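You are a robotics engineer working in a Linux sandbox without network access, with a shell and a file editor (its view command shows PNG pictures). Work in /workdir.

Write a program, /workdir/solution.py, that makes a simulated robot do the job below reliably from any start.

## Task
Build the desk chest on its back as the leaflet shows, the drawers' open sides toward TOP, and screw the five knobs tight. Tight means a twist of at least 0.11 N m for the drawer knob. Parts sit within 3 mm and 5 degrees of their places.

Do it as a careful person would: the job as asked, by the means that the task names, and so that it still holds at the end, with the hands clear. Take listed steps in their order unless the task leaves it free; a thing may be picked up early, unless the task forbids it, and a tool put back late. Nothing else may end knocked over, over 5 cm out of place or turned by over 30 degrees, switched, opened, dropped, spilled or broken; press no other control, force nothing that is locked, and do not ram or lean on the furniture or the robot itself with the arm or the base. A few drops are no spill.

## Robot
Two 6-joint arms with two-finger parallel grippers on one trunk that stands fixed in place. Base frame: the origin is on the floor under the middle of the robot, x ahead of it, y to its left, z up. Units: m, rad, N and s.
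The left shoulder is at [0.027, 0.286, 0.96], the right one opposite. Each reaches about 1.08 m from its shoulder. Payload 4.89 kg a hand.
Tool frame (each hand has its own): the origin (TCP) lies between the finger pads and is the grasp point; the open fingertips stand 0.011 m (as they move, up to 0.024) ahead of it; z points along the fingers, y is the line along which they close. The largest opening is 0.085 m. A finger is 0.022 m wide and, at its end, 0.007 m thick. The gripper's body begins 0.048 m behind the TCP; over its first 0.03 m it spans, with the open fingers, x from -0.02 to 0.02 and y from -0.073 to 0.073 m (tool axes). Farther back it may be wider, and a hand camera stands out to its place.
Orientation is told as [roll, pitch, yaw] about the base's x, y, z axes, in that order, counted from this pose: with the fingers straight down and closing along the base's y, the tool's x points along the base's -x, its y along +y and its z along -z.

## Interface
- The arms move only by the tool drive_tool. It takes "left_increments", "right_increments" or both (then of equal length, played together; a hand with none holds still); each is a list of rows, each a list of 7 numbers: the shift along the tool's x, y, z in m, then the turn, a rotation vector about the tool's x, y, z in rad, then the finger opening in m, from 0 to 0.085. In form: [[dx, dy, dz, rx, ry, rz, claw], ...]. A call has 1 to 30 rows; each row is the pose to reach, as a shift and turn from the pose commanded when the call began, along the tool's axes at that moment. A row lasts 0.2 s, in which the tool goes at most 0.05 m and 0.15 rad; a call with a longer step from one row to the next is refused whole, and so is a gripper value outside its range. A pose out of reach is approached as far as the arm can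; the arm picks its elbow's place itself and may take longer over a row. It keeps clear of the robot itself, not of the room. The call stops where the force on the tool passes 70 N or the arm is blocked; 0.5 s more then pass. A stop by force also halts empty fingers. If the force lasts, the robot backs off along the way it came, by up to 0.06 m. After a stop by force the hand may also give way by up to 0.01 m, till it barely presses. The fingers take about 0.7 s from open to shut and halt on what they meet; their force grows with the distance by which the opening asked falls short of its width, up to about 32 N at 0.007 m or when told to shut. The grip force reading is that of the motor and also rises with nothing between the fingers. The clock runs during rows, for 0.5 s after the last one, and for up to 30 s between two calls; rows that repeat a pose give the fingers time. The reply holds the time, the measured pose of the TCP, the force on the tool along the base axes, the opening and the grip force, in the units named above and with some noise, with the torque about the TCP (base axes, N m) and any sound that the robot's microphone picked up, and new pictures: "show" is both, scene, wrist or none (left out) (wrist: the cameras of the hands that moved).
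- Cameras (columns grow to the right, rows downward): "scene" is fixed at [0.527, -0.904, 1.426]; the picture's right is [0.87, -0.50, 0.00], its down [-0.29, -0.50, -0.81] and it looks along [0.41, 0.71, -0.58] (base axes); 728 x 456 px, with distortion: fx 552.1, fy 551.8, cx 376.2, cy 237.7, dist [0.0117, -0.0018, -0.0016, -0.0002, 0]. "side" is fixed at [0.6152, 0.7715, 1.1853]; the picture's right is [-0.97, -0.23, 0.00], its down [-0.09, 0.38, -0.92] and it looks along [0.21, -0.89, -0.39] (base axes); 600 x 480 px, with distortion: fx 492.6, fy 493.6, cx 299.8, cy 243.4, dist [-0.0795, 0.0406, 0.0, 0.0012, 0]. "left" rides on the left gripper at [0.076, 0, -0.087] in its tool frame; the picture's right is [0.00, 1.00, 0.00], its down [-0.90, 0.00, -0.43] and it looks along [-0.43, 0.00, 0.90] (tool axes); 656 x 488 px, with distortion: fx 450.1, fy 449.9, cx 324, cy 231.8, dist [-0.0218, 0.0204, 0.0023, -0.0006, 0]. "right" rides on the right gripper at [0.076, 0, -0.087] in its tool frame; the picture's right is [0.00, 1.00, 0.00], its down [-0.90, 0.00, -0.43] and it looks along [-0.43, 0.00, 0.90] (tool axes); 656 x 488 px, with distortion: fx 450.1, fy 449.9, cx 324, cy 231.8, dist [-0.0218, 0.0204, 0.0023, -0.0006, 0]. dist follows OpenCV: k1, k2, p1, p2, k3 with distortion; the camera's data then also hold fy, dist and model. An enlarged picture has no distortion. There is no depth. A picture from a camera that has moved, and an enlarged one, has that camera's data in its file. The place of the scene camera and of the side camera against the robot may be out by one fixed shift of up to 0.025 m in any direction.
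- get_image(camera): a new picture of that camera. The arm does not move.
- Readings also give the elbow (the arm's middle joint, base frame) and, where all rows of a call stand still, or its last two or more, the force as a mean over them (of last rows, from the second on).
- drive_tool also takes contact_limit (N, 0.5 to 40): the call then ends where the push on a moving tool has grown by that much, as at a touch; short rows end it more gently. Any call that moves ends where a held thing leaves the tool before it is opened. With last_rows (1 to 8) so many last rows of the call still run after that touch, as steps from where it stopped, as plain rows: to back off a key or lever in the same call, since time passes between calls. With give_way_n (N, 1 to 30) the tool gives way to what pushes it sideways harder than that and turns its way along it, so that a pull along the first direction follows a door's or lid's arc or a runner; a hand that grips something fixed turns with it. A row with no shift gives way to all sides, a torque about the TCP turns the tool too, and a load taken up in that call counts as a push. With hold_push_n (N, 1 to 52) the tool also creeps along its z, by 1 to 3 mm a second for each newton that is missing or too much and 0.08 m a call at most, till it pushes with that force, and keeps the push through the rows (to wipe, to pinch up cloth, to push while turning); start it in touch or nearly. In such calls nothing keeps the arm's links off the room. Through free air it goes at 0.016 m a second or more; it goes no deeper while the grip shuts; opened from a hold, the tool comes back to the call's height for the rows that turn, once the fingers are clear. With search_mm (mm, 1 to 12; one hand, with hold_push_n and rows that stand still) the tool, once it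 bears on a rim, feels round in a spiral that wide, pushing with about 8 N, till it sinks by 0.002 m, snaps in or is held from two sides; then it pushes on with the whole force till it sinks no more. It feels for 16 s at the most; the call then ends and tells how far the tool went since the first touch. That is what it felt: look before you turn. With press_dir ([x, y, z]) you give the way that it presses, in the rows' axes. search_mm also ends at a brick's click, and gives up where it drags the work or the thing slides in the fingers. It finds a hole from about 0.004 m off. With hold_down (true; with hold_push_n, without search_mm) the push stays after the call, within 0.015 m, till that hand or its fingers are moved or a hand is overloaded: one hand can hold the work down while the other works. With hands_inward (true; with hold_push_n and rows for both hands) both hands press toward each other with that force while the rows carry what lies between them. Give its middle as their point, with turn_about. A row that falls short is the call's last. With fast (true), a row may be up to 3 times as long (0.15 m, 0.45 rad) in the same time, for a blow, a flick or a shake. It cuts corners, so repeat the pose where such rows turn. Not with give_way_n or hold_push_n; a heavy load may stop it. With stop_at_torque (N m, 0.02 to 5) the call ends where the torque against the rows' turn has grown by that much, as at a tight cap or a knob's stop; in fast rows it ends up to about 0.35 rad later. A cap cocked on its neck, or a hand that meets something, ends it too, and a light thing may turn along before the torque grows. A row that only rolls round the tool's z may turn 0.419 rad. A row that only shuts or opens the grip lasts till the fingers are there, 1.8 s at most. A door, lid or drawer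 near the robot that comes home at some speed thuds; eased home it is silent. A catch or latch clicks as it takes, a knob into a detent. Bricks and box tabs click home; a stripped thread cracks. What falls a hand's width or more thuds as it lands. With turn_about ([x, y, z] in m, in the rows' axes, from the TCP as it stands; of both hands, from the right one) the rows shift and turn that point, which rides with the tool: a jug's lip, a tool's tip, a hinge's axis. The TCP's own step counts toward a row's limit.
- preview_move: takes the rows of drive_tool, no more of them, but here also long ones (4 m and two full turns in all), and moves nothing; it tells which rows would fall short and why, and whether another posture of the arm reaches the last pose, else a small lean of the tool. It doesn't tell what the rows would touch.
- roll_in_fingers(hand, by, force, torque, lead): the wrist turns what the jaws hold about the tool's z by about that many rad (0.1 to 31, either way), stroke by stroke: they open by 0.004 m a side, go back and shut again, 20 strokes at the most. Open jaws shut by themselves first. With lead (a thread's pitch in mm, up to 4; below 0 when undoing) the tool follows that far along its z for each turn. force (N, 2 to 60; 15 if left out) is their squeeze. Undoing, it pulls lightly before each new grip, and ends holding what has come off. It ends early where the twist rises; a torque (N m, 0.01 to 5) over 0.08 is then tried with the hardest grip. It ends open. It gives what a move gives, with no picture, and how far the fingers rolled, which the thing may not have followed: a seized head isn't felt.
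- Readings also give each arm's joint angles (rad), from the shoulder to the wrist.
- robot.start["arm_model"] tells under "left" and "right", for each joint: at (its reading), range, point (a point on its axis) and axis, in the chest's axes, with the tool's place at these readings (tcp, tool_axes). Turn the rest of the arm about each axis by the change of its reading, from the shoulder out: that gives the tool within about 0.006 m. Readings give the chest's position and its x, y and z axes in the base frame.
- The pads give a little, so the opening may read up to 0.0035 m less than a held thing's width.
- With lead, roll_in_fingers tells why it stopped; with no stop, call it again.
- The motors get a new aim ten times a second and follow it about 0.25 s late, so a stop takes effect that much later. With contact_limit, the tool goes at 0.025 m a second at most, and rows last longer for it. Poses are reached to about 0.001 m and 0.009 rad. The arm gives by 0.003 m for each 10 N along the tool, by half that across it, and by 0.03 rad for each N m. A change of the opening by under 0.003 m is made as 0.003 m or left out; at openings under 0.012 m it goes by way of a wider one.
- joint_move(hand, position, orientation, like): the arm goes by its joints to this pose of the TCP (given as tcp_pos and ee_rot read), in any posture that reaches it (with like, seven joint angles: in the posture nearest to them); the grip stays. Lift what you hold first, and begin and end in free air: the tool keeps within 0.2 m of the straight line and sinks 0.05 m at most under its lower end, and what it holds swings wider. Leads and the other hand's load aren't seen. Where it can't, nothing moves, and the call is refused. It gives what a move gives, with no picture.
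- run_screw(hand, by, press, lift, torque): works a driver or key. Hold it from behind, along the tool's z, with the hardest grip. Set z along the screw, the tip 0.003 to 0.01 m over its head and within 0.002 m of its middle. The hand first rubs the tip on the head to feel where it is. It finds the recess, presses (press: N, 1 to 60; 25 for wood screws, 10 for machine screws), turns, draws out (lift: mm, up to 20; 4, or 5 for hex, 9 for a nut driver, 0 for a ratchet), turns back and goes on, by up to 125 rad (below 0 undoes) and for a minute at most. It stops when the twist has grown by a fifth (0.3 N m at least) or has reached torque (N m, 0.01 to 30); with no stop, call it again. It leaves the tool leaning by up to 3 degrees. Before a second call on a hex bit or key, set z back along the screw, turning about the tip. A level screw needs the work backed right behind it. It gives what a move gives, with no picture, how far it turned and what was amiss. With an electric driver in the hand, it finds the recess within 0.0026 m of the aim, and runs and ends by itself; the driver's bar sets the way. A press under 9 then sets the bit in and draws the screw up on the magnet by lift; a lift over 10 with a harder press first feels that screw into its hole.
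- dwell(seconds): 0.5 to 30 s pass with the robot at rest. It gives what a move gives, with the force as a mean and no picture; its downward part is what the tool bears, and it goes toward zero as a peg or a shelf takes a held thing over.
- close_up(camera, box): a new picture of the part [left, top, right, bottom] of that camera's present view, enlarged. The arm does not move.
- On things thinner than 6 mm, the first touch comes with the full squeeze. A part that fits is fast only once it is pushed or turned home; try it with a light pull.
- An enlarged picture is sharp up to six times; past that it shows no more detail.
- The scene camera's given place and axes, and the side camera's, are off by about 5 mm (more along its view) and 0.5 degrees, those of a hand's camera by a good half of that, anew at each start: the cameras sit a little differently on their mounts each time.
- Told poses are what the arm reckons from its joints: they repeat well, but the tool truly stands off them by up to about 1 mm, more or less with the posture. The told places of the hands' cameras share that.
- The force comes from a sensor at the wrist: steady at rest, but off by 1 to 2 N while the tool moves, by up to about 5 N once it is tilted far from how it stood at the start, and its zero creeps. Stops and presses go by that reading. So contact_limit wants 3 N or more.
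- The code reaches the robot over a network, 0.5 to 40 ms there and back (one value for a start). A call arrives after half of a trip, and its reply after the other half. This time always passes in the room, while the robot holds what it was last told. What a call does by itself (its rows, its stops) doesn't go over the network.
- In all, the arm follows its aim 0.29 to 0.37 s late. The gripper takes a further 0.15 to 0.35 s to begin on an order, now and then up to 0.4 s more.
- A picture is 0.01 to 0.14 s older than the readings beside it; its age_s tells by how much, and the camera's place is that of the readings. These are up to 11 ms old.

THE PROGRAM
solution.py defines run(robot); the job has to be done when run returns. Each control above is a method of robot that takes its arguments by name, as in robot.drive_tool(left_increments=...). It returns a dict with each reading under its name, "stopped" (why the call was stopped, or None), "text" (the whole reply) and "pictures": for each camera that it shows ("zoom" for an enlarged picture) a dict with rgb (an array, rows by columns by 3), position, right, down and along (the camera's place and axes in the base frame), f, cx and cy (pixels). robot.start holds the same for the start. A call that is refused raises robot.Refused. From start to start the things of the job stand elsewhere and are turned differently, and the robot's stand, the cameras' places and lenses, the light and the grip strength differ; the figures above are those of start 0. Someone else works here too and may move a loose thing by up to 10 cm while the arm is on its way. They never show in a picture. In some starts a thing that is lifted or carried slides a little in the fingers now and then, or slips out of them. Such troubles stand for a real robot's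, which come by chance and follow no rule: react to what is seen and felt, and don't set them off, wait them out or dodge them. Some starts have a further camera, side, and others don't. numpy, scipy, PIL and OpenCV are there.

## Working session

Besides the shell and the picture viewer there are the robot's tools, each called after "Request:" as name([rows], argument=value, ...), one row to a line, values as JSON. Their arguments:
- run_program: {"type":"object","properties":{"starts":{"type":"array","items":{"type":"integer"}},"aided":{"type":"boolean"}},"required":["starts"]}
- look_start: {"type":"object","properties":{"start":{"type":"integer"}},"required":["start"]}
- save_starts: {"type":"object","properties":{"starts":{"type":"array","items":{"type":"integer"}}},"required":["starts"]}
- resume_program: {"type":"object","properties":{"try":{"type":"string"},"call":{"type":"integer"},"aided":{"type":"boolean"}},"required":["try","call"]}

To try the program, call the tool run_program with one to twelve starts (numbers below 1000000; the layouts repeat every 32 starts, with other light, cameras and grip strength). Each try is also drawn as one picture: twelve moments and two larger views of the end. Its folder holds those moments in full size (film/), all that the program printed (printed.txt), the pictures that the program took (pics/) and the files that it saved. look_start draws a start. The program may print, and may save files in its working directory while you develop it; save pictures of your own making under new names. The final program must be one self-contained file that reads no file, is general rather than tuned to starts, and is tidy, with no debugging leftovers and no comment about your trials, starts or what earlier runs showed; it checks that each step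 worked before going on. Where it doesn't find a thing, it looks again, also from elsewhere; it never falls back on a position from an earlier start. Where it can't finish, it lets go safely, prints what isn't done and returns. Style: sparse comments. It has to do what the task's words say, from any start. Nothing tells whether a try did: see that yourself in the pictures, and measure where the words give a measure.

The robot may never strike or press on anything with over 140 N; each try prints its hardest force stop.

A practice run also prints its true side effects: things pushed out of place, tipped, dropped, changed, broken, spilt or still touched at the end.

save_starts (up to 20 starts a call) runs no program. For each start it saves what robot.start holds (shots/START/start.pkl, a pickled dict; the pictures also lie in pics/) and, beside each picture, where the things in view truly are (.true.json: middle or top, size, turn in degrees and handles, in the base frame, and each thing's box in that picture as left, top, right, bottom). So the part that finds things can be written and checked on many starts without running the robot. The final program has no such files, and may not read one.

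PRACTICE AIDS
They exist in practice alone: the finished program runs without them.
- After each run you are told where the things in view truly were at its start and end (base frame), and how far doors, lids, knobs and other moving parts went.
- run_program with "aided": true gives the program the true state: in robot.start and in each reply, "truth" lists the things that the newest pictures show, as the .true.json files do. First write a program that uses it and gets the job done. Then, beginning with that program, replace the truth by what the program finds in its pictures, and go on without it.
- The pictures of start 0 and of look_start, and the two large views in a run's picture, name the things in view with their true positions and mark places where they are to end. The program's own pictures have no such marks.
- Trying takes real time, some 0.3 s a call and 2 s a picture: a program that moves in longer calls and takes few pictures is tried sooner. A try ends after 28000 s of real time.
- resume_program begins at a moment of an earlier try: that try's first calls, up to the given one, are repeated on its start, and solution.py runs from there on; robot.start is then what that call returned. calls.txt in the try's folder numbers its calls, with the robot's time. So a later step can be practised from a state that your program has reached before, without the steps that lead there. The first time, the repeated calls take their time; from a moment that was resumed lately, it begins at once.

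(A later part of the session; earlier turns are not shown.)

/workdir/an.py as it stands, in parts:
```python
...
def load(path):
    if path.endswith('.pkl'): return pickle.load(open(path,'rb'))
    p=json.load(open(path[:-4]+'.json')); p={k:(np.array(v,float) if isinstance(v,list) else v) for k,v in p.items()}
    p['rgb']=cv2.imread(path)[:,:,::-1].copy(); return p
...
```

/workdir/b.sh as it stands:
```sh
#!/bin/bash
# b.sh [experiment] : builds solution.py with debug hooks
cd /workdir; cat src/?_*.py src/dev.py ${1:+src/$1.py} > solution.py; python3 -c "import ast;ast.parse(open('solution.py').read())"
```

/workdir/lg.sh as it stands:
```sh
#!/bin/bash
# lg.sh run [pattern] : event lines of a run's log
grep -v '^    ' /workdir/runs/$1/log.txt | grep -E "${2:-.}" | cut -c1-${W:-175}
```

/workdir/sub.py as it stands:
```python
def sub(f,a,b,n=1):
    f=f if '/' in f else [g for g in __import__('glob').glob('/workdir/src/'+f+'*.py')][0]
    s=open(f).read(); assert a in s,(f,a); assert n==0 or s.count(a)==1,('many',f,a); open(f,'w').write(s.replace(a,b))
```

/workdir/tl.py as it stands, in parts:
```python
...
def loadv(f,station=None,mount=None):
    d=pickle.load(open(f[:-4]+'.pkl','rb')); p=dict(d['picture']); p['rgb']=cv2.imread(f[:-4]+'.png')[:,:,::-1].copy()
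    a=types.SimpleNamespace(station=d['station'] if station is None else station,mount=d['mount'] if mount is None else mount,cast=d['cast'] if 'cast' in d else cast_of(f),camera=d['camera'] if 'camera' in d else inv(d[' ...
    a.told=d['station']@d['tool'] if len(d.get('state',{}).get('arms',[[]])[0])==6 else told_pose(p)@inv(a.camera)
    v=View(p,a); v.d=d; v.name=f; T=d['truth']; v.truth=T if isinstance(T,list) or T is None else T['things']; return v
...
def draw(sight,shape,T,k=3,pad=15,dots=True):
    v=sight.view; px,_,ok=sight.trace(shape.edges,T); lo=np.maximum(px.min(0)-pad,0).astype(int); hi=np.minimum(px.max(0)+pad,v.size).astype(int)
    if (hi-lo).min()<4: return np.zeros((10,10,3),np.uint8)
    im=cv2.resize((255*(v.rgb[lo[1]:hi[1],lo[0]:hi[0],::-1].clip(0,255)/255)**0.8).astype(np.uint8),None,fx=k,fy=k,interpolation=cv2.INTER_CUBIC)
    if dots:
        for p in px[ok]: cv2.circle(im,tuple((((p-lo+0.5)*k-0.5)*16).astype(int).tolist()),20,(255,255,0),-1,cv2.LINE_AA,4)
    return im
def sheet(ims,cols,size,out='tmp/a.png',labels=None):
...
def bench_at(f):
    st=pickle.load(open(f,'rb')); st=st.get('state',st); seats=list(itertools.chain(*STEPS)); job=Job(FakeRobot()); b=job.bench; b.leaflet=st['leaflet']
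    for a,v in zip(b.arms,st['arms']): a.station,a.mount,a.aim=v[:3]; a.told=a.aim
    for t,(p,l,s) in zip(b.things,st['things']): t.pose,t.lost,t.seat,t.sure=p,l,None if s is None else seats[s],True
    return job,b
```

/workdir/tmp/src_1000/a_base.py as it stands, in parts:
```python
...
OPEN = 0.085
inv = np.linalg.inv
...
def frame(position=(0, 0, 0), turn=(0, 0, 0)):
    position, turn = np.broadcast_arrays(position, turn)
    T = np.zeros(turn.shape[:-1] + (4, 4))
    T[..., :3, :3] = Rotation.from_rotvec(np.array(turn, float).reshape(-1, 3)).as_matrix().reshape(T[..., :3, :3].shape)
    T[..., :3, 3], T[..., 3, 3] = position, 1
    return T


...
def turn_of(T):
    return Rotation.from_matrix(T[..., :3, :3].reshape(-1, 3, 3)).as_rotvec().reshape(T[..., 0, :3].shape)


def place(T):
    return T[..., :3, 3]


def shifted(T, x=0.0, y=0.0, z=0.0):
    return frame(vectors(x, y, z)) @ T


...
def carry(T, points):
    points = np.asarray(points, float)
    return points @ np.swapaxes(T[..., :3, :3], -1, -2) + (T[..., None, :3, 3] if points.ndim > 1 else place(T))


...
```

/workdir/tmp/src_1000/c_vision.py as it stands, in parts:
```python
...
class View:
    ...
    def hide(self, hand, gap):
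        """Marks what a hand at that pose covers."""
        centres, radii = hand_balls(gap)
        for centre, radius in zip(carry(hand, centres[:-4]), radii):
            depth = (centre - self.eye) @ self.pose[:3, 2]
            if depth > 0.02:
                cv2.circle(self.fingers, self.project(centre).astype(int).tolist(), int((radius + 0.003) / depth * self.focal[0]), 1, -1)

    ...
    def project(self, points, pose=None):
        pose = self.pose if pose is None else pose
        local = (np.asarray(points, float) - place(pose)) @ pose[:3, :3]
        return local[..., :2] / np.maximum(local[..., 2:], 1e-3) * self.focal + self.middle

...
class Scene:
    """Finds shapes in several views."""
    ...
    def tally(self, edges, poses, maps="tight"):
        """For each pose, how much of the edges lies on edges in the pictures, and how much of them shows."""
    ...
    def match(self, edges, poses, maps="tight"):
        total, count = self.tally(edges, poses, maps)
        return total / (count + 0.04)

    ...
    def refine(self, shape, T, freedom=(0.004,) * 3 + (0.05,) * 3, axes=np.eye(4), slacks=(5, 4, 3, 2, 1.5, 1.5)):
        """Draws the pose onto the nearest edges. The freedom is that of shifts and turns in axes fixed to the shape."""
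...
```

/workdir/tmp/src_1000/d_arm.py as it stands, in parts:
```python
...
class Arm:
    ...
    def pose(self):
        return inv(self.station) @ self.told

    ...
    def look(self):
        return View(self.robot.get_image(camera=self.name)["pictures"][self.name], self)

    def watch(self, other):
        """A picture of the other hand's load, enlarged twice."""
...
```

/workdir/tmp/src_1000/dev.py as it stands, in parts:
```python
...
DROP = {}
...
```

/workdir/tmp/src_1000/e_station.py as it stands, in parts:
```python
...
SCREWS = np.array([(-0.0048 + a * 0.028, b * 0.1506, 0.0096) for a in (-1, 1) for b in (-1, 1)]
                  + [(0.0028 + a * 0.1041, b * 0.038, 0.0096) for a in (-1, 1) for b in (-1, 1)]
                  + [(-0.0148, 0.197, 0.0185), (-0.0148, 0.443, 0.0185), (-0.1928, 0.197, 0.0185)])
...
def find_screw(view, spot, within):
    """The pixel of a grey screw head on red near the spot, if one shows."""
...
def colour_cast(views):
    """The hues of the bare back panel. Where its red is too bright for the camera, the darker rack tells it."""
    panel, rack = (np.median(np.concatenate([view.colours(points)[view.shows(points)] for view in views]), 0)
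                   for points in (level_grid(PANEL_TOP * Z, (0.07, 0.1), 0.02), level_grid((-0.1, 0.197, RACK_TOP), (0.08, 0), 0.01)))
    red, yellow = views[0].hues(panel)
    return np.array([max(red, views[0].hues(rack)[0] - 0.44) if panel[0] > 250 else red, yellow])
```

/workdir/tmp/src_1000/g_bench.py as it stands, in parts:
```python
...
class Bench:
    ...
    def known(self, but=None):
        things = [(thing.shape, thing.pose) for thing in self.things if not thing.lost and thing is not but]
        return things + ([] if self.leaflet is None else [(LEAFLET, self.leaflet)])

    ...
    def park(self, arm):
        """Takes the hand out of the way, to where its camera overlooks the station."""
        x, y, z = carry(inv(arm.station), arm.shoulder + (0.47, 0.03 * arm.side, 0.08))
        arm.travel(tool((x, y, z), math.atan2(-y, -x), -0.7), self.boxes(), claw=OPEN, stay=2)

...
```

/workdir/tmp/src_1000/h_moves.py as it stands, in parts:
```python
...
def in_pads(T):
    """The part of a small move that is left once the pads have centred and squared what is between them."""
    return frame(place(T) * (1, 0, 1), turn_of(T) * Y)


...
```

```bash
cd /workdir && sed -n '65,80p' runs/050_start96/log.txt | cut -c1-200; cat > tmp/hv.py <<'Q'
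from tl import *
import sys,glob
run,ns=sys.argv[1],sys.argv[2:]
ims=[]
for n in ns:
    f=glob.glob(f'runs/{run}/{int(n):03d}_*.png')[0]; v=loadv(f); v=v[0] if isinstance(v,tuple) else v
    ims.append(cv2.imread(f))
cv2.imwrite('tmp/a.png',np.hstack([cv2.resize(i,(656,488)) for i in ims]))
Q
PYTHONPATH=.:$PYTHONPATH python3 tmp/hv.py 050_start96 36 37 || rm tmp/a.png; sed -n 5,28p tl.py
```

```text
 last look d[-0.1 -0.1  0. ][ 0  0 -2]
    89 l t141 1 T[-0.1229  0.4203  0.1321][-0.   -0.13 -0.  ] e [-0.3  0.2  0.6  0.2  1.1 -0.2] F [-0.1 -0.1  0.2] M [ 0.    0.01 -0.02] b0.02 g 0.0335 m0.218 
    90 l t144 10 T[-0.1159  0.4196  0.0825][-0.   -0.12 -0.  ] e [ 0.3 -0.2  0.6  0.2  2.1 -0.2] F [-0.2 -0.  -0. ] M [ 0.   -0.01 -0.01] b0.02 g 0.0335 m0.221 
    91 l t145 1 T[-0.1159  0.4197  0.0824][-0.   -0.12 -0.  ] e [ 0.3 -0.1  0.6  0.2  2.1 -0.2] F [-0.  -0.1  0.1] M [ 0.01 -0.01 -0.01] b-0.01 g 0.0140 m0.221 
    92 l t147 4 T[-0.1161  0.4196  0.1   ][-0.   -0.12 -0.  ] e [ 0.1 -0.3  0.2  0.2  2.1 -0.2] F [-0.2 -0.1 -1.6] M [ 0.01 -0.03 -0.02] b0.03 g 0.0140 m0.218 
    93 l t152 20 T[-0.0058  0.1239  0.1134][-0.01 -0.13 -0.  ] e [-0.1  0.4  0.3 -5.7  1.1 -2.5] F [-0.3  0.2 -1. ] M [-0.04 -0.03 -0.02] b0.03 g 0.0140 m0.022 
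 regard 37 False s0.47/0.54 d[ 1.3 -0.1  3.2][0 7 0] TAKEN truth[-1  1 -5] y90.0 t180
    96 l t153 1 T[-0.006   0.1233  0.0895][-0.   -0.12 -0.  ] e [ 0.7 -0.2  0.7 -0.8 -0.9 -1.8] F [-0.4  0.2 -0.7] M [-0.05 -0.04 -0.03] b0.03 g 0.0140 m0.023 
    97 l t154 1 T[-0.007   0.1239  0.0889][-0.   -0.12 -0.  ] e [-0.3  0.4  0.1 -0.8  0.1 -1.8] F [ 0.  0. -1.] M [-0.    0.04 -0.01] b0.06 g 0.0140 m0.024 
    98 l t155 6 T[-0.0069  0.1239  0.0888][-0.   -0.12 -0.  ] e [-0.3  0.4 -0.  -0.8  0.1 -1.8] F [ 0.2  0.  -1. ] M [-0.    0.06  0.01] b0.05 g 0.0140 m0.024 
    99 l t158 8 T[-0.0068  0.1236  0.0833][ 0.   -0.12 -0.  ] e [-0.1  0.1  0.5  1.2  0.1 -1.6] F [ 0.4 -0.1  1.1] M [0.05 0.03 0.  ] b-0.05 g 0.0140 m0.024 
    100 l t163 26 T[-0.0068  0.1239  0.0833][-0.   -0.12  0.  ] e [-0.1  0.4  0.5 -0.8  0.1  0.2] F [ 1.3 -0.2  2.2] M [-0.05 -0.08 -0.01] b-0.31 g 0.0140 m0.025 
    101 l t169 26 T[-0.0068  0.1238  0.0834][ 0.   -0.12  0.  ] e [-0.1  0.3  0.6  4.2  1.1  4.8] F [0.3 0.3 0.2] M [-0.02 -0.04 -0.04] b-0.09 g 0.0140 m0.024 
 enter failed
 regard 39 True s0.51/0.51 d[-0.2 -0.2 -0.8][0 1 0]  truth[-1  1 -5] y90.0 t180
    104 l t171 4 T[-0.0066  0.1241  0.096 ][ 0.   -0.12  0.01] e [ 0.1  0.6 -0.8  3.2  1.1  5.7] F [-0.4 -0.1 -1.4] M [ 0.01 -0.04 -0.02] b0.04 g 0.0140 m0.022 
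def loadv(f,station=None,mount=None):
    d=pickle.load(open(f[:-4]+'.pkl','rb')); p=dict(d['picture']); p['rgb']=cv2.imread(f[:-4]+'.png')[:,:,::-1].copy()
    a=types.SimpleNamespace(station=d['station'] if station is None else station,mount=d['mount'] if mount is None else mount,cast=d['cast'] if 'cast' in d else cast_of(f),camera=d['camera'] if 'camera' in d else inv(d['station']@d['tool'])@told_pose(p),gap=d.get('gap',0.085),pose=d.get('tool',np.eye(4)))
    a.told=d['station']@d['tool'] if len(d.get('state',{}).get('arms',[[]])[0])==6 else told_pose(p)@inv(a.camera)
    v=View(p,a); v.d=d; v.name=f; T=d['truth']; v.truth=T if isinstance(T,list) or T is None else T['things']; return v
class FakeRobot:
    def __init__(s,n=0): s.start=pickle.load(open(f'/workdir/shots/{n}/start.pkl','rb'))
def draw(sight,shape,T,k=3,pad=15,dots=True):
    v=sight.view; px,_,ok=sight.trace(shape.edges,T); lo=np.maximum(px.min(0)-pad,0).astype(int); hi=np.minimum(px.max(0)+pad,v.size).astype(int)
    if (hi-lo).min()<4: return np.zeros((10,10,3),np.uint8)
    im=cv2.resize((255*(v.rgb[lo[1]:hi[1],lo[0]:hi[0],::-1].clip(0,255)/255)**0.8).astype(np.uint8),None,fx=k,fy=k,interpolation=cv2.INTER_CUBIC)
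    if dots:
        for p in px[ok]: cv2.circle(im,tuple((((p-lo+0.5)*k-0.5)*16).astype(int).tolist()),20,(255,255,0),-1,cv2.LINE_AA,4)
    return im
def sheet(ims,cols,size,out='tmp/a.png',labels=None):
    cells=[]
    for i,im in enumerate(ims):
        s=min(size[0]/im.shape[1],size[1]/im.shape[0]); r=cv2.resize(im,None,fx=s,fy=s,interpolation=cv2.INTER_AREA); c=np.zeros((size[1],size[0],3),np.uint8); c[:r.shape[0],:r.shape[1]]=r[:size[1],:size[0]]
        if labels: cv2.putText(c,labels[i],(2,12),0,0.42,(255,255,255),3); cv2.putText(c,labels[i],(2,12),0,0.42,(0,0,200),1)
        cells.append(c)
    while len(cells)%cols: cells.append(cells[0]*0)
    cv2.imwrite(out,np.vstack([np.hstack(cells[i:i+cols]) for i in range(0,len(cells),cols)]))

_casts={}
```

View /workdir/tmp/a.png

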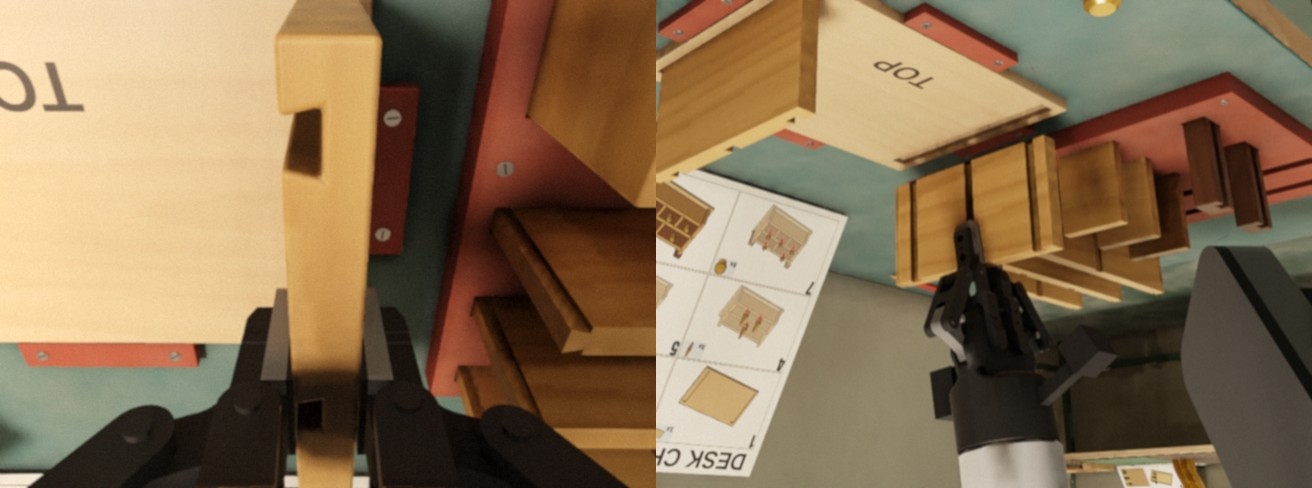

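```bash
cd /workdir && cat > tmp/hv.py <<'Q'
from tl import *
import sys,glob
run,n=sys.argv[1],int(sys.argv[2])
fs=[glob.glob(f'runs/{run}/{k:03d}_*.png')[0] for k in (n-1,n)]
vs=[loadv(f) for f in fs]; job,b=bench_at(fs[0][:-4]+'.pkl')
i,hold,w=[l for l in vs[0].d['state']['loads'] if l][0]; th=b.things[i]; hand=vs[0].tool
vs[1].hide(hand,w); sc=Scene(vs,b.known(th)); T=hand@inv(hold); shape=th.shape
for dz in range(-5,7): 
    P=shifted(T,z=dz/1000); print(dz,[round(float(Scene.match(types.SimpleNamespace(tally=lambda e,p,m,s=s:Scene.tally(types.SimpleNamespace(sights=[s]),e,p,m)),shape.edges,P)),2) for s in sc.sights],end=' ')
print(th.pose[:3,3],[t for t in vs[0].truth if shape.name in t['name']][0]['centre'],carry(vs[0].d['station'],place(T)), [a.station[:3,3] for a in b.arms])
sheet([draw(s,shape,T) for s in sc.sights],2,(640,640))
Q
PYTHONPATH=.:$PYTHONPATH python3 tmp/hv.py 050_start96 37 || rm tmp/a.png
```

```text
-5 [0.16, 0.4] -4 [0.19, 0.41] -3 [0.21, 0.44] -2 [0.23, 0.46] -1 [0.23, 0.47] 0 [0.22, 0.47] 1 [0.2, 0.48] 2 [0.17, 0.52] 3 [0.16, 0.58] 4 [0.13, 0.57] 5 [0.15, 0.52] 6 [0.14, 0.47] [-0.1104  0.4199  0.0493] [0.9, 0.024, 0.82] [0.8997 0.0233 0.822 ] [array([ 0.8997, -0.1006,  0.7419]), array([ 0.8986, -0.0987,  0.74  ])]
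```

View /workdir/tmp/a.png

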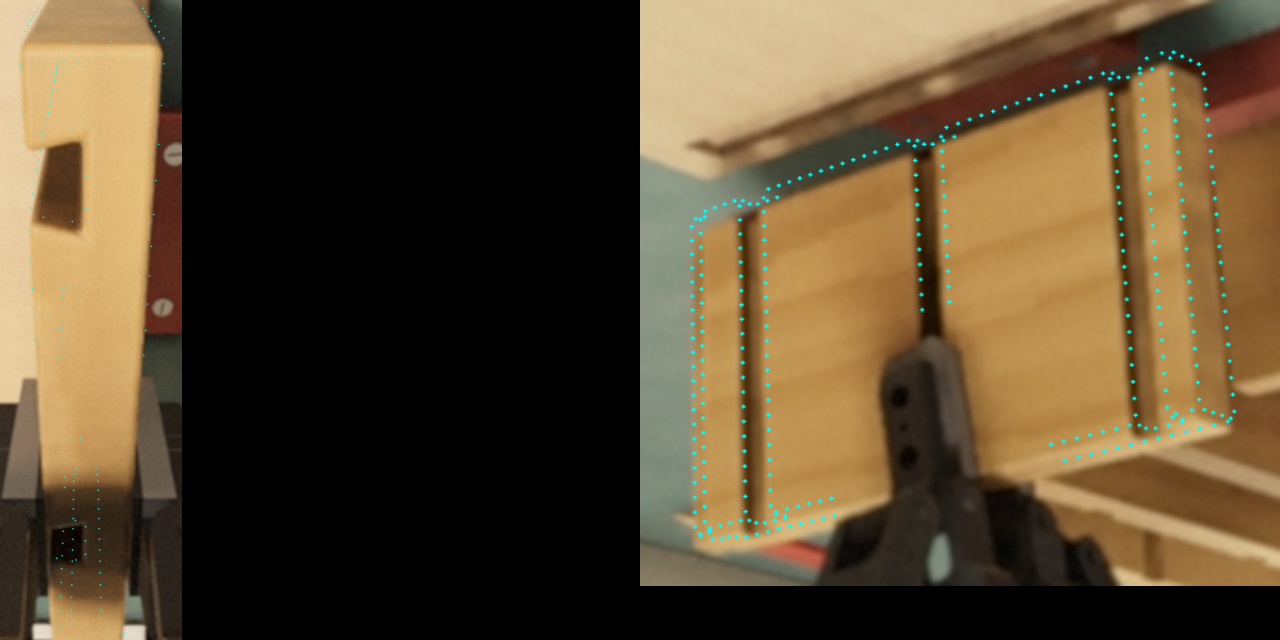

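```bash
cd /workdir && sed -n '/^class View/,/^class Sight/p' src/c_vision.py | head -90; cat > tmp/wb.py <<'Q'
from tl import *
import sys,glob,re
for run in sorted(glob.glob('runs/050_start*')):
    out={'l':[], 'r':[]}
    for f in sorted(glob.glob(run+'/*_held_*.png')):
        v=loadv(f)
        if v.focal[0]<700: continue
        a=f[-5]
        if len(out[a])>=6: continue
        r=[(find_screw(v,s,0.012),s) for s in SCREWS]; r=np.array([p-v.project(s) for p,s in r if p is not None])
        out[a].append('%d%s'%(len(r),np.median(r,0).round(1) if len(r) else ''))
    print(run[-3:],'l',*out['l'][:3],' r',*out['r'][:3])
Q
PYTHONPATH=.:$PYTHONPATH timeout 500 python3 tmp/wb.py
```

```text
class View:
    """A hand camera's picture, without distortion, and the poses of camera and tool in the station frame."""

    def __init__(self, picture, arm):
        self.focal = np.array([picture["f"], picture.get("fy", picture["f"])])
        self.middle = np.array([picture["cx"], picture["cy"]])
        self.size = np.array(picture["rgb"].shape[1::-1])
        lens = np.c_[np.r_[np.diag(self.focal), [[0, 0]]], [*self.middle, 1]]
        maps = cv2.initUndistortRectifyMap(lens, np.array(picture.get("dist", [0.0] * 5)), None, lens, self.size, cv2.CV_32F)
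        self.rgb = cv2.remap(picture["rgb"].astype(np.float32), *maps, cv2.INTER_CUBIC, borderMode=cv2.BORDER_REPLICATE).clip(0)
        self.told, self.cast = arm.told, arm.cast
        self.locate(arm)
        self.fingers = np.zeros(self.size[::-1], np.uint8)
        self.hide(self.tool, arm.gap)

    def hide(self, hand, gap):
        """Marks what a hand at that pose covers."""
        centres, radii = hand_balls(gap)
        for centre, radius in zip(carry(hand, centres[:-4]), radii):
            depth = (centre - self.eye) @ self.pose[:3, 2]
            if depth > 0.02:
                cv2.circle(self.fingers, self.project(centre).astype(int).tolist(), int((radius + 0.003) / depth * self.focal[0]), 1, -1)

    def locate(self, arm):
        self.tool = inv(arm.station) @ self.told
        self.pose = self.tool @ arm.camera @ arm.mount

    @property
    def eye(self):
        return place(self.pose)

    def project(self, points, pose=None):
        pose = self.pose if pose is None else pose
        local = (np.asarray(points, float) - place(pose)) @ pose[:3, :3]
        return local[..., :2] / np.maximum(local[..., 2:], 1e-3) * self.focal + self.middle

    def rays(self, pixels):
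        return vectors(*np.moveaxis((pixels - self.middle) / self.focal, -1, 0), 1) @ self.pose[:3, :3].T

    def shows(self, points, border=3):
        pixels = self.project(points)
        return np.all((pixels >= border) & (pixels < self.size - border), -1) & (sample(self.fingers, pixels) == 0)

    def colours(self, points):
        return sample(self.rgb, self.project(points))

    def hues(self, rgb):
        """How much redder and how much yellower than the back panel the colours are."""
        return np.moveaxis(-np.diff(np.log(rgb + 5)) - self.cast, -1, 0)

    @cached_property
    def tones(self):
        """Brightness and two colour differences, on a logarithmic scale."""
        return np.log(self.rgb + 20) @ np.float32([[1 / 3, 1, 0.5], [1 / 3, -1, 0.5], [1 / 3, 0, -1]])

    @cached_property
    def contrast(self):
        """The strength of an edge at each pixel, from 0 to 255, for each direction that it may run in."""
        x, y = np.meshgrid(*[np.arange(-5, 6)] * 2)
        layers = []
        for angle in np.arange(BINS) * PI / BINS:
            along, across = x * math.cos(angle) + y * math.sin(angle), y * math.cos(angle) - x * math.sin(angle)
            kernel = across * np.exp(-across ** 2 / 1.8 - along ** 2 / 10)
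            layers.append(norm(cv2.filter2D(self.tones, -1, kernel * 2 / abs(kernel).sum()), axis=-1))
        layers = np.array(layers)
        layers *= np.clip(4 * layers / (layers.max(0) + 1e-6) - 2.4, 0, 1)
        return (255 * layers / (layers + 0.08)).astype(np.uint8)

    @cached_property
    def ridges(self):
        """The same, on the middle lines of the edges alone."""
        layers = []
        for k, layer in enumerate(self.contrast):
            across = [(1, 0), (1, -1), (0, 1), (1, 1)][round(k * 4 / BINS) % 4]
            beside = [np.roll(layer, np.multiply(across, way), (0, 1)) for way in (-1, 1)]
            layers.append(layer * (layer >= np.maximum(*beside)))
        return np.array(layers)

    @cached_property
    def segments(self):
        """The ends of the straight edges in the picture."""
        found = [cv2.createLineSegmentDetector().detect(np.clip(128 + 110 * (layer - np.median(layer)), 0, 255).astype(np.uint8))[0]
                 for layer in np.moveaxis(self.tones, -1, 0)[:2]]
        ends = np.concatenate([lines.reshape(-1, 2, 2) for lines in found if lines is not None] + [np.zeros((0, 2, 2))])
        return ends[norm(ends[:, 1] - ends[:, 0], axis=1) > 12]


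def direction_bin(along):
    return np.rint(np.arctan2(along[..., 1], along[..., 0]) * (BINS / PI)).astype(int) % BINS

100 l 2[1.4 0.7] 2[1.2 0.6] 0  r 5[0.2 1.1] 5[0.2 0.9] 2[0.8 1.7]
101 l 0 0 2[1.1 0.5]  r 4[-0.1  0.5] 4[-0.   0.6] 5[ 0.8 -0.3]
102 l 0 1[-0.9 -0.8] 0  r 1[ 1.  -0.7] 1[ 1.1 -0.6] 1[ 1.  -0.6]
103 l 0 1[0.9 0.9] 3[1.1 0.9]  r 6[ 0.5 -0.7] 6[ 0.6 -0.6] 4[-0.7 -0.5]
104 l 2[0.7 0.1] 2[1.3 0.1] 0  r 4[0.4 0.9] 4[0.1 1.1] 1[0.6 0.1]
105 l 0 0 1[0.5 0.9]  r 3[-0.6  0.3] 3[-0.6  0.3] 3[-0.6  0.1]
108 l 0 0 1[0.  1.6]  r 4[-1.3 -0.3] 4[-1.3 -0.2] 4[-0.3 -0. ]
110 l 1[ 0.4 -1.2] 2[ 0.3 -1.1] 1[ 1.1 -0.5]  r 5[ 0.4 -0.1] 5[0.1 0.1] 2[ 1.8 -0.3]
t96 l 0 0 0  r 4[-0.4  3.5] 5[-0.7  3.5] 5[-0.7  3.3]
t97 l 1[-1.  -0.5] 1[-1.3 -0.6] 0  r 6[ 0.1 -0.3] 4[-0.2 -0.2] 1[-0.4 -0.3]
t98 l 0 1[1.  1.9] 1[1.4 2.6]  r 4[-0.6  1.5] 6[-0.6  1.7] 4[-0.7  1.1]
t99 l 0 1[-0.4 -0.2] 2[ 0.8 -0.6]  r 3[-0.7  1.6] 5[-0.7  1.6] 5[-0.4  1.6]
```

```bash
cd /workdir && grep -n 'guide' src/b_shapes.py | cut -c1-200; for r in 110 102 99; do echo == $r; W=120 ./lg.sh 050_start$r 'PLAN|regard|enter' | awk '/^PLAN/{p=$2; n=0; last=""} /regard/{r=$0} /enter failed/{n++; if(n<=2) print p, r; }' ; done
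```

```text
73:    def __init__(self, name, body, edges, turns=(0,), solids=None, guide=0.085, skin=None):
74:        self.name, self.body, self.guide = name, body, guide
86:def prism(name, outline, length, width, height, turns, guide=0.085, tint=pale):
88:    return Shape(name, body, prism_edges(outline, -height / 2, height / 2), turns, None, guide, {tint: face_points(body)})
122:    return Shape("knob", block(*[(-0.0115, 0.0115)] * 3), edges, solids=solids, guide=STUD,
128:                      (-0.0825, 0.007)], (-0.0825, 0.0765), 0.014, 0.090, (0,), guide=0.005)
== 110
divider  regard 91 True s0.66/0.66 d[1.6 0.  0.7][0 6 0] TAKEN truth[-3  0 -1] y-90.0 t0
divider  regard 93 True s0.69/0.70 d[1.  0.  0.1][  0 -33   0]  truth[-3  0 -1] y-90.0 t2
small  regard 132 False s0.59/0.66 d[-0.3  0.3 -0.5][ 0 47  0] TAKEN truth[-1 -2  1] y-90.0 t0
small  regard 134 True s0.62/0.64 d[ 0.2  0.3 -0.1][  0 -18   0]  truth[-1 -3  1] y-90.0 t4
== 102
side  regard 28 True s0.40/0.43 d[-2.2 -0.3 -0.4][ 0 -1  0]  truth[-2  1  0] y-90.0 t0
side  regard 39 True s0.59/0.59 d[ 1.  -0.7  1. ][ 1  1 -2] TAKEN truth[-1  0 -1] y90.0 t180
top  regard 59 True s0.55/0.55 d[-0.7 -0.6  0.6][-1 -8 -2]  truth[-1  0  2] y-90.0 t0
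top  regard 61 False s0.43/0.54 d[-1.6 -0.3  0.8][ 0 42 -1] TAKEN truth[ 0 -2  0] y-90.0 t3
wide  regard 153 False s0.68/0.68 d[ 4.2 -0.2  0. ][ 0 -3  0] TAKEN truth[-1  3  3] y-90.0 t0
== 99
side  regard 28 True s0.46/0.46 d[ 1.4 -0.2 -0. ][ 0  2 -1] TAKEN truth[-3  1  1] y-90.0 t0
side  regard 39 True s0.58/0.58 d[-1.3 -0.1  1. ][0 2 0] TAKEN truth[ 1  0 -1] y90.0 t179
side  regard 41 True s0.55/0.55 d[-0.  -0.2  0.1][ 0 -3  0]  truth[ 1  0 -2] y90.0 t180
```

```bash
cd /workdir && n=$(grep -n ' screw' runs/050_start101/log.txt | head -1 | cut -d: -f1); sed -n "${n}p" runs/050_start101/log.txt; grep -a -B420 -m1 ' screw' runs/050_start101/log.txt | grep -v '^ *[0-9]* [lr] t[0-9]* 3 ' | cut -c1-220 | awk 'NR>=25 && NR<=44' | sed 's/ e \[[^]]*\]//'; grep -a -B420 -m1 ' screw' runs/050_start101/log.txt | grep -c 'torque grew'
```

```text
 screw True 575s -1.339 0.461
    567 l t951 1 T[0.0214 0.0628 0.1363][-0.09 -0.4  -0.43] F [-0.5 -0.5  0.1] M [ 0.09 -0.02 -0.02] b0.05 g 0.0229 m0.055 
    568 l t954 11 T[0.0214 0.0627 0.1296][-0.08 -0.4  -0.43] F [-0.4 -0.8  2.8] M [ 0.15 -0.06 -0.01] b-0.15 g 0.0229 m0.056 
    569 l t956 7 T[0.0242 0.0657 0.1294][-0.26 -0.34 -1.32] F [-0.4 -0.   2.6] M [ 0.08 -0.15  0.08] b-0.09 g 0.0229 m0.019 
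    570 l t960 10 T[0.0201 0.0581 0.13  ][ 0.09 -0.39  0.46] F [ 1.2 -1.5  1.1] M [ 0.14  0.03 -0.05] b-0.15 g 0.0225 m0.018 
    571 l t963 13 T[0.0232 0.0658 0.1297][-0.23 -0.36 -1.14] F [-0.3 -0.8  2.4] M [ 0.06 -0.1   0.03] b-0.20 g 0.0225 m0.033 in row 13 (left hand): the torque grew by the amount as
    572 l t966 10 T[0.0206 0.058  0.1292][ 0.09 -0.39  0.46] F [ 0.5 -1.4 -0.7] M [ 0.2   0.06 -0.03] b0.03 g 0.0332 m0.017 
    578 l t974 1 T[0.0207 0.0581 0.1293][ 0.09 -0.39  0.46] F [ 0.6 -1.5 -0.5] M [ 0.18  0.02 -0.03] b-0.02 g 0.0225 m0.017 
    594 l t995 10 T[0.0243 0.0657 0.1288][-0.27 -0.34 -1.32] F [-0.7 -0.1  4.6] M [ 0.05 -0.18  0.13] b-0.25 g 0.0225 m0.019 
    595 l t998 10 T[0.02  0.058 0.129][ 0.09 -0.39  0.45] F [ 0.5 -0.1 -0.6] M [ 0.03  0.05 -0.09] b0.01 g 0.0332 m0.018 
    601 l t1006 1 T[0.0201 0.058  0.1291][ 0.09 -0.39  0.45] F [ 0.6 -0.2 -0.2] M [ 0.04  0.05 -0.08] b-0.02 g 0.0229 m0.017 
    617 l t1028 10 T[0.024  0.0659 0.1288][-0.25 -0.35 -1.27] F [-1.2 -1.5  3. ] M [ 0.2  -0.17  0.09] b-0.17 g 0.0229 m0.023 in row 10 (left hand): the torque grew by the amount asked; 
    618 l t1031 10 T[0.0205 0.0583 0.1291][ 0.09 -0.39  0.46] F [ 0.  -0.9 -0.5] M [ 0.13  0.   -0.07] b0.02 g 0.0332 m0.018 
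    624 l t1038 1 T[0.0205 0.0582 0.1291][ 0.09 -0.39  0.46] F [ 0.3 -1.  -0.3] M [ 0.12 -0.02 -0.07] b-0.03 g 0.0225 m0.018 
    640 l t1060 10 T[0.0244 0.0659 0.1285][-0.27 -0.34 -1.32] F [-0.1 -0.3  4.7] M [ 0.07 -0.17  0.11] b-0.27 g 0.0225 m0.019 
    641 l t1063 10 T[0.0207 0.0583 0.129 ][ 0.09 -0.4   0.46] F [ 0.1 -1.2  0.2] M [ 0.13 -0.01 -0.07] b-0.02 g 0.0229 m0.018 
    642 l t1067 13 T[0.0233 0.0657 0.1287][-0.24 -0.36 -1.16] F [-0.4 -0.7  3.4] M [ 0.06 -0.09  0.03] b-0.24 g 0.0229 m0.032 in row 13 (left hand): the torque grew by the amount a
    643 l t1070 10 T[0.021  0.0579 0.1284][ 0.1  -0.4   0.46] F [-0.1 -0.  -0.2] M [ 0.    0.   -0.11] b0.02 g 0.0332 m0.017 
    649 l t1078 1 T[0.0211 0.0579 0.1285][ 0.09 -0.4   0.46] F [-0.1 -0.2 -0.3] M [ 0.04 -0.02 -0.12] b0.01 g 0.0229 m0.017 
    665 l t1099 10 T[0.0243 0.0658 0.1283][-0.26 -0.34 -1.31] F [ 0.6 -2.2  3.8] M [ 0.12 -0.15  0.11] b-0.44 g 0.0229 m0.020 
    666 l t1102 10 T[0.0212 0.0577 0.1282][ 0.1  -0.39  0.46] F [ 0.6 -0.5 -0.6] M [ 0.09  0.08 -0.07] b0.02 g 0.0332 m0.016 
10
```

```bash
cd /workdir && cat > tmp/tw.py <<'Q'
import re,glob,sys,numpy as np
for f in sorted(glob.glob(f'runs/{sys.argv[1]}_start*/log.txt')):
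    rows=[]
    for l in open(f):
        m=re.match(r'\s+\d+ [lr] t(\d+) (\d+) .* M \[([^\]]*)\]',l)
        if m: rows.append((int(m[2]),float(m[3].split()[2])))
        elif l.startswith(' screw'): rows.append((-1,0))
    out=[];i=0
    while i<len(rows)-8:
        if [r[0] for r in rows[i:i+7]]==[3]*5+[1,3]:
            free=np.mean([r[1] for r in rows[i:i+5]]); j=i+6; t=[]
            while rows[j][0]==3: t.append(rows[j][1]-free); j+=1
            if rows[j][0]==-1: out.append('T%d:%.2f'%(len(t),np.mean(t[-2:])))
            else: out.append('(%.2f/%.2f/%.2f)'%tuple(max(np.sum(t[max(0,k-c):k])/c for k in range(1,len(t)+1)) for c in (2,5,10)))
            i=j
        else: i+=1
    print(f[13:-8],*out)
Q
python3 tmp/tw.py 050
```

```text
t100 T5:0.23 T5:0.17 T6:0.20 T5:0.23 T3:0.25
t101 (0.04/0.03/0.02) (0.04/0.03/0.03) (0.06/0.03/0.03) (0.08/0.08/0.07) (0.06/0.04/0.04) (0.07/0.06/0.05) (0.05/0.03/0.02) (0.04/0.04/0.03) (0.06/0.04/0.03) (0.03/0.02/0.01) (0.04/0.02/0.01) (0.07/0.05/0.05) (0.05/0.03/0.02) (0.04/0.03/0.03) (0.04/0.02/0.02) (0.06/0.05/0.05) T7:0.22 T5:0.20 T5:0.21 T5:0.18 T5:0.16
t102 T5:0.19 T4:0.23 T5:0.22 T6:0.24 T6:0.21
t103 T5:0.29 T4:0.24 T4:0.32 T3:0.26 T5:0.22
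t104 T5:0.22 T7:0.18 T5:0.21 T3:0.21 T5:0.20
t105 T5:0.23 T4:0.22 T7:0.19 T5:0.21 T3:0.21
t108 T5:0.21 T5:0.24 T3:0.21 T3:0.22 T5:0.20
t110 T5:0.26 (0.08/0.07/0.05) (0.09/0.08/0.07) (0.09/0.09/0.08) (0.08/0.07/0.06) (0.07/0.06/0.05) (0.09/0.08/0.06) (0.09/0.06/0.05) (0.08/0.07/0.06) (0.06/0.05/0.03) T5:0.17 T4:0.20 T5:0.21 T5:0.21
t96 T6:0.19 T4:0.20 T4:0.21 T5:0.20 T5:0.25
t97 T6:0.19 T5:0.21 T10:0.18 T8:0.19 T2:0.22
t98 T5:0.20 T5:0.20 T4:0.23 T5:0.17 T6:0.22
t99 T5:0.19 T4:0.26 T5:0.24 T5:0.17 T3:0.30
```

```bash
cd /workdir && python3 - <<'Q'
from sub import sub
sub('d_','''    def watch(self, other):
        """A picture of the other hand's load, enlarged twice."""
        usual = self.robot.start["pictures"][self.name]
        x, y, z = carry(inv(self.pose @ self.camera), place(other.pose @ inv(other.hold)))
''','''    def watch(self, target):
        """A picture of the target from the parking place, enlarged twice and trued by the screws seen from there so far."""
        usual = self.robot.start["pictures"][self.name]
        x, y, z = carry(inv(self.pose @ self.camera), target)
''')
sub('d_','''        view.hide(other.pose, other.gap)
        return view''','''        self.squints += [pixel - view.project(screw) for screw in SCREWS if (pixel := find_screw(view, screw, 0.01)) is not None]
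        view.middle += np.median(self.squints or [(0, 0)], 0)
        return view''')
sub('d_','''self.claw, self.failed, self.balks = OPEN, [], 0''','''self.claw, self.failed, self.squints, self.balks = OPEN, [], [], 0''')
sub('h_','''    views = [arm.look(), bench.parked.watch(arm)]
''','''    views = [arm.look(), bench.parked.watch(place(arm.pose @ inv(arm.hold)))]
    views[1].hide(arm.pose, arm.gap)
''')
sub('g_','''                arm.cast = colour_cast(views)
''','''                arm.cast, arm.squints = colour_cast(views), []
''')
sub('g_','''            self.park(other)
''','''            self.park(other)
            other.watch(0.08 * Y)
''')
Q
cat > tmp/wb2.py <<'Q'
from tl import *
import sys,glob,re
def fit(vs,b,th,hold):
    shape,scene,hand=th.shape,Scene(vs,b.known(th)),vs[0].tool
    T=scene.refine(shape,hand@inv(hold),(0.002,0.0005,0.002,0.003,0.03,0.003),hold)
    m=in_pads(inv(T@hold)@hand); return place(m)[[0,2]]*1000
A=[];B=[]
for run in sorted(glob.glob('runs/050_start*'))[int(sys.argv[1])::2]:
    sq={'l':[], 'r':[]}; seen=set(); o=[]
    fs=sorted(glob.glob(run+'/*_held_*.png'))
    for f0,f in zip(fs[::2],fs[1::2]):
        d=pickle.load(open(f0[:-4]+'.pkl','rb')); i,hold,w=[l for l in d['state']['loads'] if l][0]
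        if i in seen or i>=15: continue
        seen.add(i); job,b=bench_at(f0[:-4]+'.pkl'); th=b.things[i]
        r=[]
        for fix in (0,1):
            vs=[loadv(f0),loadv(f)]; v=vs[1]
            if fix:
                sq[f[-5]]+=[p-v.project(s) for s in SCREWS if (p:=find_screw(v,s,0.01)) is not None]
                v.middle+=np.median(sq[f[-5]] or [(0,0)],0)
            v.hide(vs[0].tool,w); r.append(fit(vs,b,th,hold))
        o.append(r)
    o=np.array(o); print(run[-3:],np.sqrt(np.median(o**2,0)).round(1).tolist(),np.percentile(abs(o),85,0).round(1).tolist(),o[:2].round(1).tolist())
Q
(PYTHONPATH=.:$PYTHONPATH timeout 560 python3 tmp/wb2.py 0 > tmp/e1.txt 2>&1 &  PYTHONPATH=.:$PYTHONPATH timeout 560 python3 tmp/wb2.py 1 > tmp/e2.txt 2>&1; wait); cat tmp/e1.txt tmp/e2.txt
```

```text
100 [[0.5, 0.9], [0.5, 0.4]] [[0.8, 1.2], [1.2, 0.7]] [[[-0.6, 0.9], [-1.6, 1.5]], [[0.8, 1.0], [0.6, 0.1]]]
102 [[0.6, 0.6], [0.4, 0.4]] [[1.2, 1.0], [1.0, 0.7]] [[[-0.0, -0.9], [-1.0, -0.4]], [[1.0, 0.9], [0.6, 0.5]]]
104 [[0.4, 0.5], [0.3, 0.4]] [[0.6, 1.2], [0.7, 0.8]] [[[0.0, -0.3], [-0.4, -0.0]], [[0.5, 1.1], [0.7, 0.2]]]
108 [[0.7, 0.7], [0.5, 0.7]] [[1.3, 1.6], [1.3, 1.0]] [[[1.0, -1.7], [0.6, -1.3]], [[2.4, -0.5], [1.4, -0.3]]]
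t96 [[0.4, 0.4], [0.4, 0.6]] [[0.9, 1.3], [0.8, 1.2]] [[[-0.3, 0.4], [-0.3, 0.4]], [[0.9, -0.4], [0.6, 0.5]]]
t98 [[0.4, 0.6], [0.3, 0.3]] [[0.9, 1.5], [0.6, 1.0]] [[[0.9, 0.0], [0.1, -0.7]], [[1.0, 1.0], [0.3, 0.0]]]
101 [[0.4, 0.6], [0.2, 0.5]] [[0.8, 1.0], [0.5, 1.2]] [[[0.3, -0.7], [0.2, -0.7]], [[0.4, 0.3], [0.3, 0.2]]]
103 [[0.3, 0.6], [0.3, 0.3]] [[1.0, 1.0], [0.9, 1.1]] [[[-0.0, -0.1], [0.2, -0.1]], [[1.0, -0.2], [1.1, 0.2]]]
105 [[0.7, 0.8], [0.6, 0.7]] [[1.3, 1.2], [1.0, 0.9]] [[[-0.0, 0.4], [0.3, 0.2]], [[-0.2, 0.8], [-0.6, 0.7]]]
110 [[0.5, 0.5], [0.4, 0.4]] [[1.1, 1.2], [1.2, 1.1]] [[[-1.1, 0.3], [-1.3, 1.2]], [[0.2, 0.1], [0.8, 0.1]]]
t97 [[0.3, 0.5], [0.4, 0.5]] [[1.1, 0.9], [0.8, 0.8]] [[[-1.3, 0.9], [-0.7, 0.5]], [[1.1, -0.9], [1.2, -0.6]]]
t99 [[0.4, 0.5], [0.4, 0.4]] [[1.1, 1.1], [0.8, 1.0]] [[[1.1, -0.3], [0.6, -0.7]], [[-0.9, 1.0], [-0.7, -0.2]]]
```

```bash
cd /workdir && python3 - <<'Q'
from sub import sub
sub('h_','''    if max(scores) > 0.3 and slip > 0.001 or max(scores) > 0.25 and slip > 0.002:
        arm.hold = arm.hold @ moved
''','''    if max(scores) > 0.25:
        trust = 1 if slip > 0.002 else 0.5
        arm.hold = arm.hold @ frame(trust * place(moved), trust * turn_of(moved))
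''')
sub('h_','''np.arange(0.002, min(guide, 0.009), 0.002):''','''np.unique(np.minimum(np.arange(1, 5) * 0.002, 0.7 * guide)):''')
Q
cat > src/x7.py <<'Q'
DROP.update({'small drawer': 0.5, 'wide drawer': 0.5, 'knob': 0.4}, most=30)
Q
W=130 ./lg.sh 050_start97 'ADV|PLAN|TROUBLE|regard|search|stud' | grep -A22 -B3 -m1 'TROUBLE a knob slipped'
```

```text
 check 195_study_r knob ok s0.68 vis0.60 d[ 1.   0.3 -0.7][   0    0 -151] truth[ 92 575  94] y-98.0 t0
PLAN knob T[-0.0653 -0.5156  0.0129][-0.   -0.   -1.72]  0.54 r w23 tip[ 0  0 -8] tilt0.00 -> knob 4
 stud 2 [-0.9 -0.5]
TROUBLE a knob slipped out of the fingers
 search 205_rev_r knob [-0.154 -0.085  0.03 ] [0.78, 0.5, 0.35] T[-0.1935 -0.1135  0.0112][ 0.    0.   -1.68] truth[220 173  96] y
 search 209_close_r knob [-0.194 -0.114  0.011] [0.75, 0.51, 0.28] T[-0.1935 -0.1134  0.0117][ 0.    0.   -0.22] truth[220 173  95
ADVANCE call 780 open 2
 check 211_study_r knob ok s0.77 vis0.65 d[0.4 0.2 0.4][  0   0 886] truth[219 173  96] y-98.0 t0
PLAN knob T[-0.1933 -0.1131  0.0108][ 0.    0.   -2.55]  10.62 r w23 tip[5 0 1] tilt1.04 -> T[-0.     -0.28    0.0115][-1.21  1.21
 regard 214 False s0.27/0.57 d[ 7.6  0.2 -1.2][  0 120   0] TAKEN truth[ 27 331  66] y-98.0 t0
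ADVANCE call 799 open 2
 check 216_study_r knob ok s0.60 vis0.47 d[ 6.4 -1.8  1.4][  13 2848   63] truth[ 25 338  95] y-98.0 t0
PLAN knob T[ 0.0017 -0.2785  0.0117][ 1.38 -1.44  1.03]  6.43 r w23 tip[ 1  0 -1] tilt1.06 -> T[ 0.025  -0.28    0.0115][0. 0. 0.]
 regard 219 False s0.42/0.61 d[ 3.5 -0.  -5.6][0 0 0] TAKEN truth[ -5 340  72] y-98.0 t0
ADVANCE call 817 open 2
 check 221_study_r knob ok s0.77 vis0.65 d[-5.4  0.2 -0.7][3107  447   -4] truth[  6 340  97] y-98.0 t0
PLAN knob T[ 0.0201 -0.2798  0.0106][ 0.    0.   -2.85]  10.49 r w23 tip[5 0 1] tilt1.04 -> T[ 0.025  -0.28    0.0115][-1.21  1.21
 regard 224 True s0.65/0.66 d[0.1 0.1 1.9][  0 -15   0] TAKEN truth[  1 340  69] y-98.0 t0
ADVANCE call 836 open 2
 check 226_study_r knob ok s0.64 vis0.59 d[-0.9 -0.  -0.8][  -93    83 -3137] truth[  1 340  94] y-98.0 t0
PLAN knob T[ 0.0252 -0.2806  0.0134][-1.29 -1.22 -1.22]  6.93 r w23 tip[-6  0  4] tilt0.03 -> T[ 0.025  -0.28    0.0115][ 0.   -1.
 regard 229 False s0.44/0.55 d[ 1.9 -0.  -4.2][  0 -20   0] TAKEN truth[ -1 340  75] y-98.0 t0
ADVANCE call 854 open 2
 check 231_study_r knob ok s0.53 vis0.61 d[-0.9 -0.2  3.9][ 211 1562  207] truth[  6 340  99] y-98.0 t0
PLAN knob T[ 0.0207 -0.2803  0.008 ][ 0.   -0.    0.26]  0.86 r w23 tip[ 0  0 -2] tilt0.00 -> knob 4
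 stud 2 [-0.8 -0.6]
```

```bash
cd /workdir && ./b.sh x7; rm -rf runs/02[0-5]_* runs/01*
```

```text
(no output)
```

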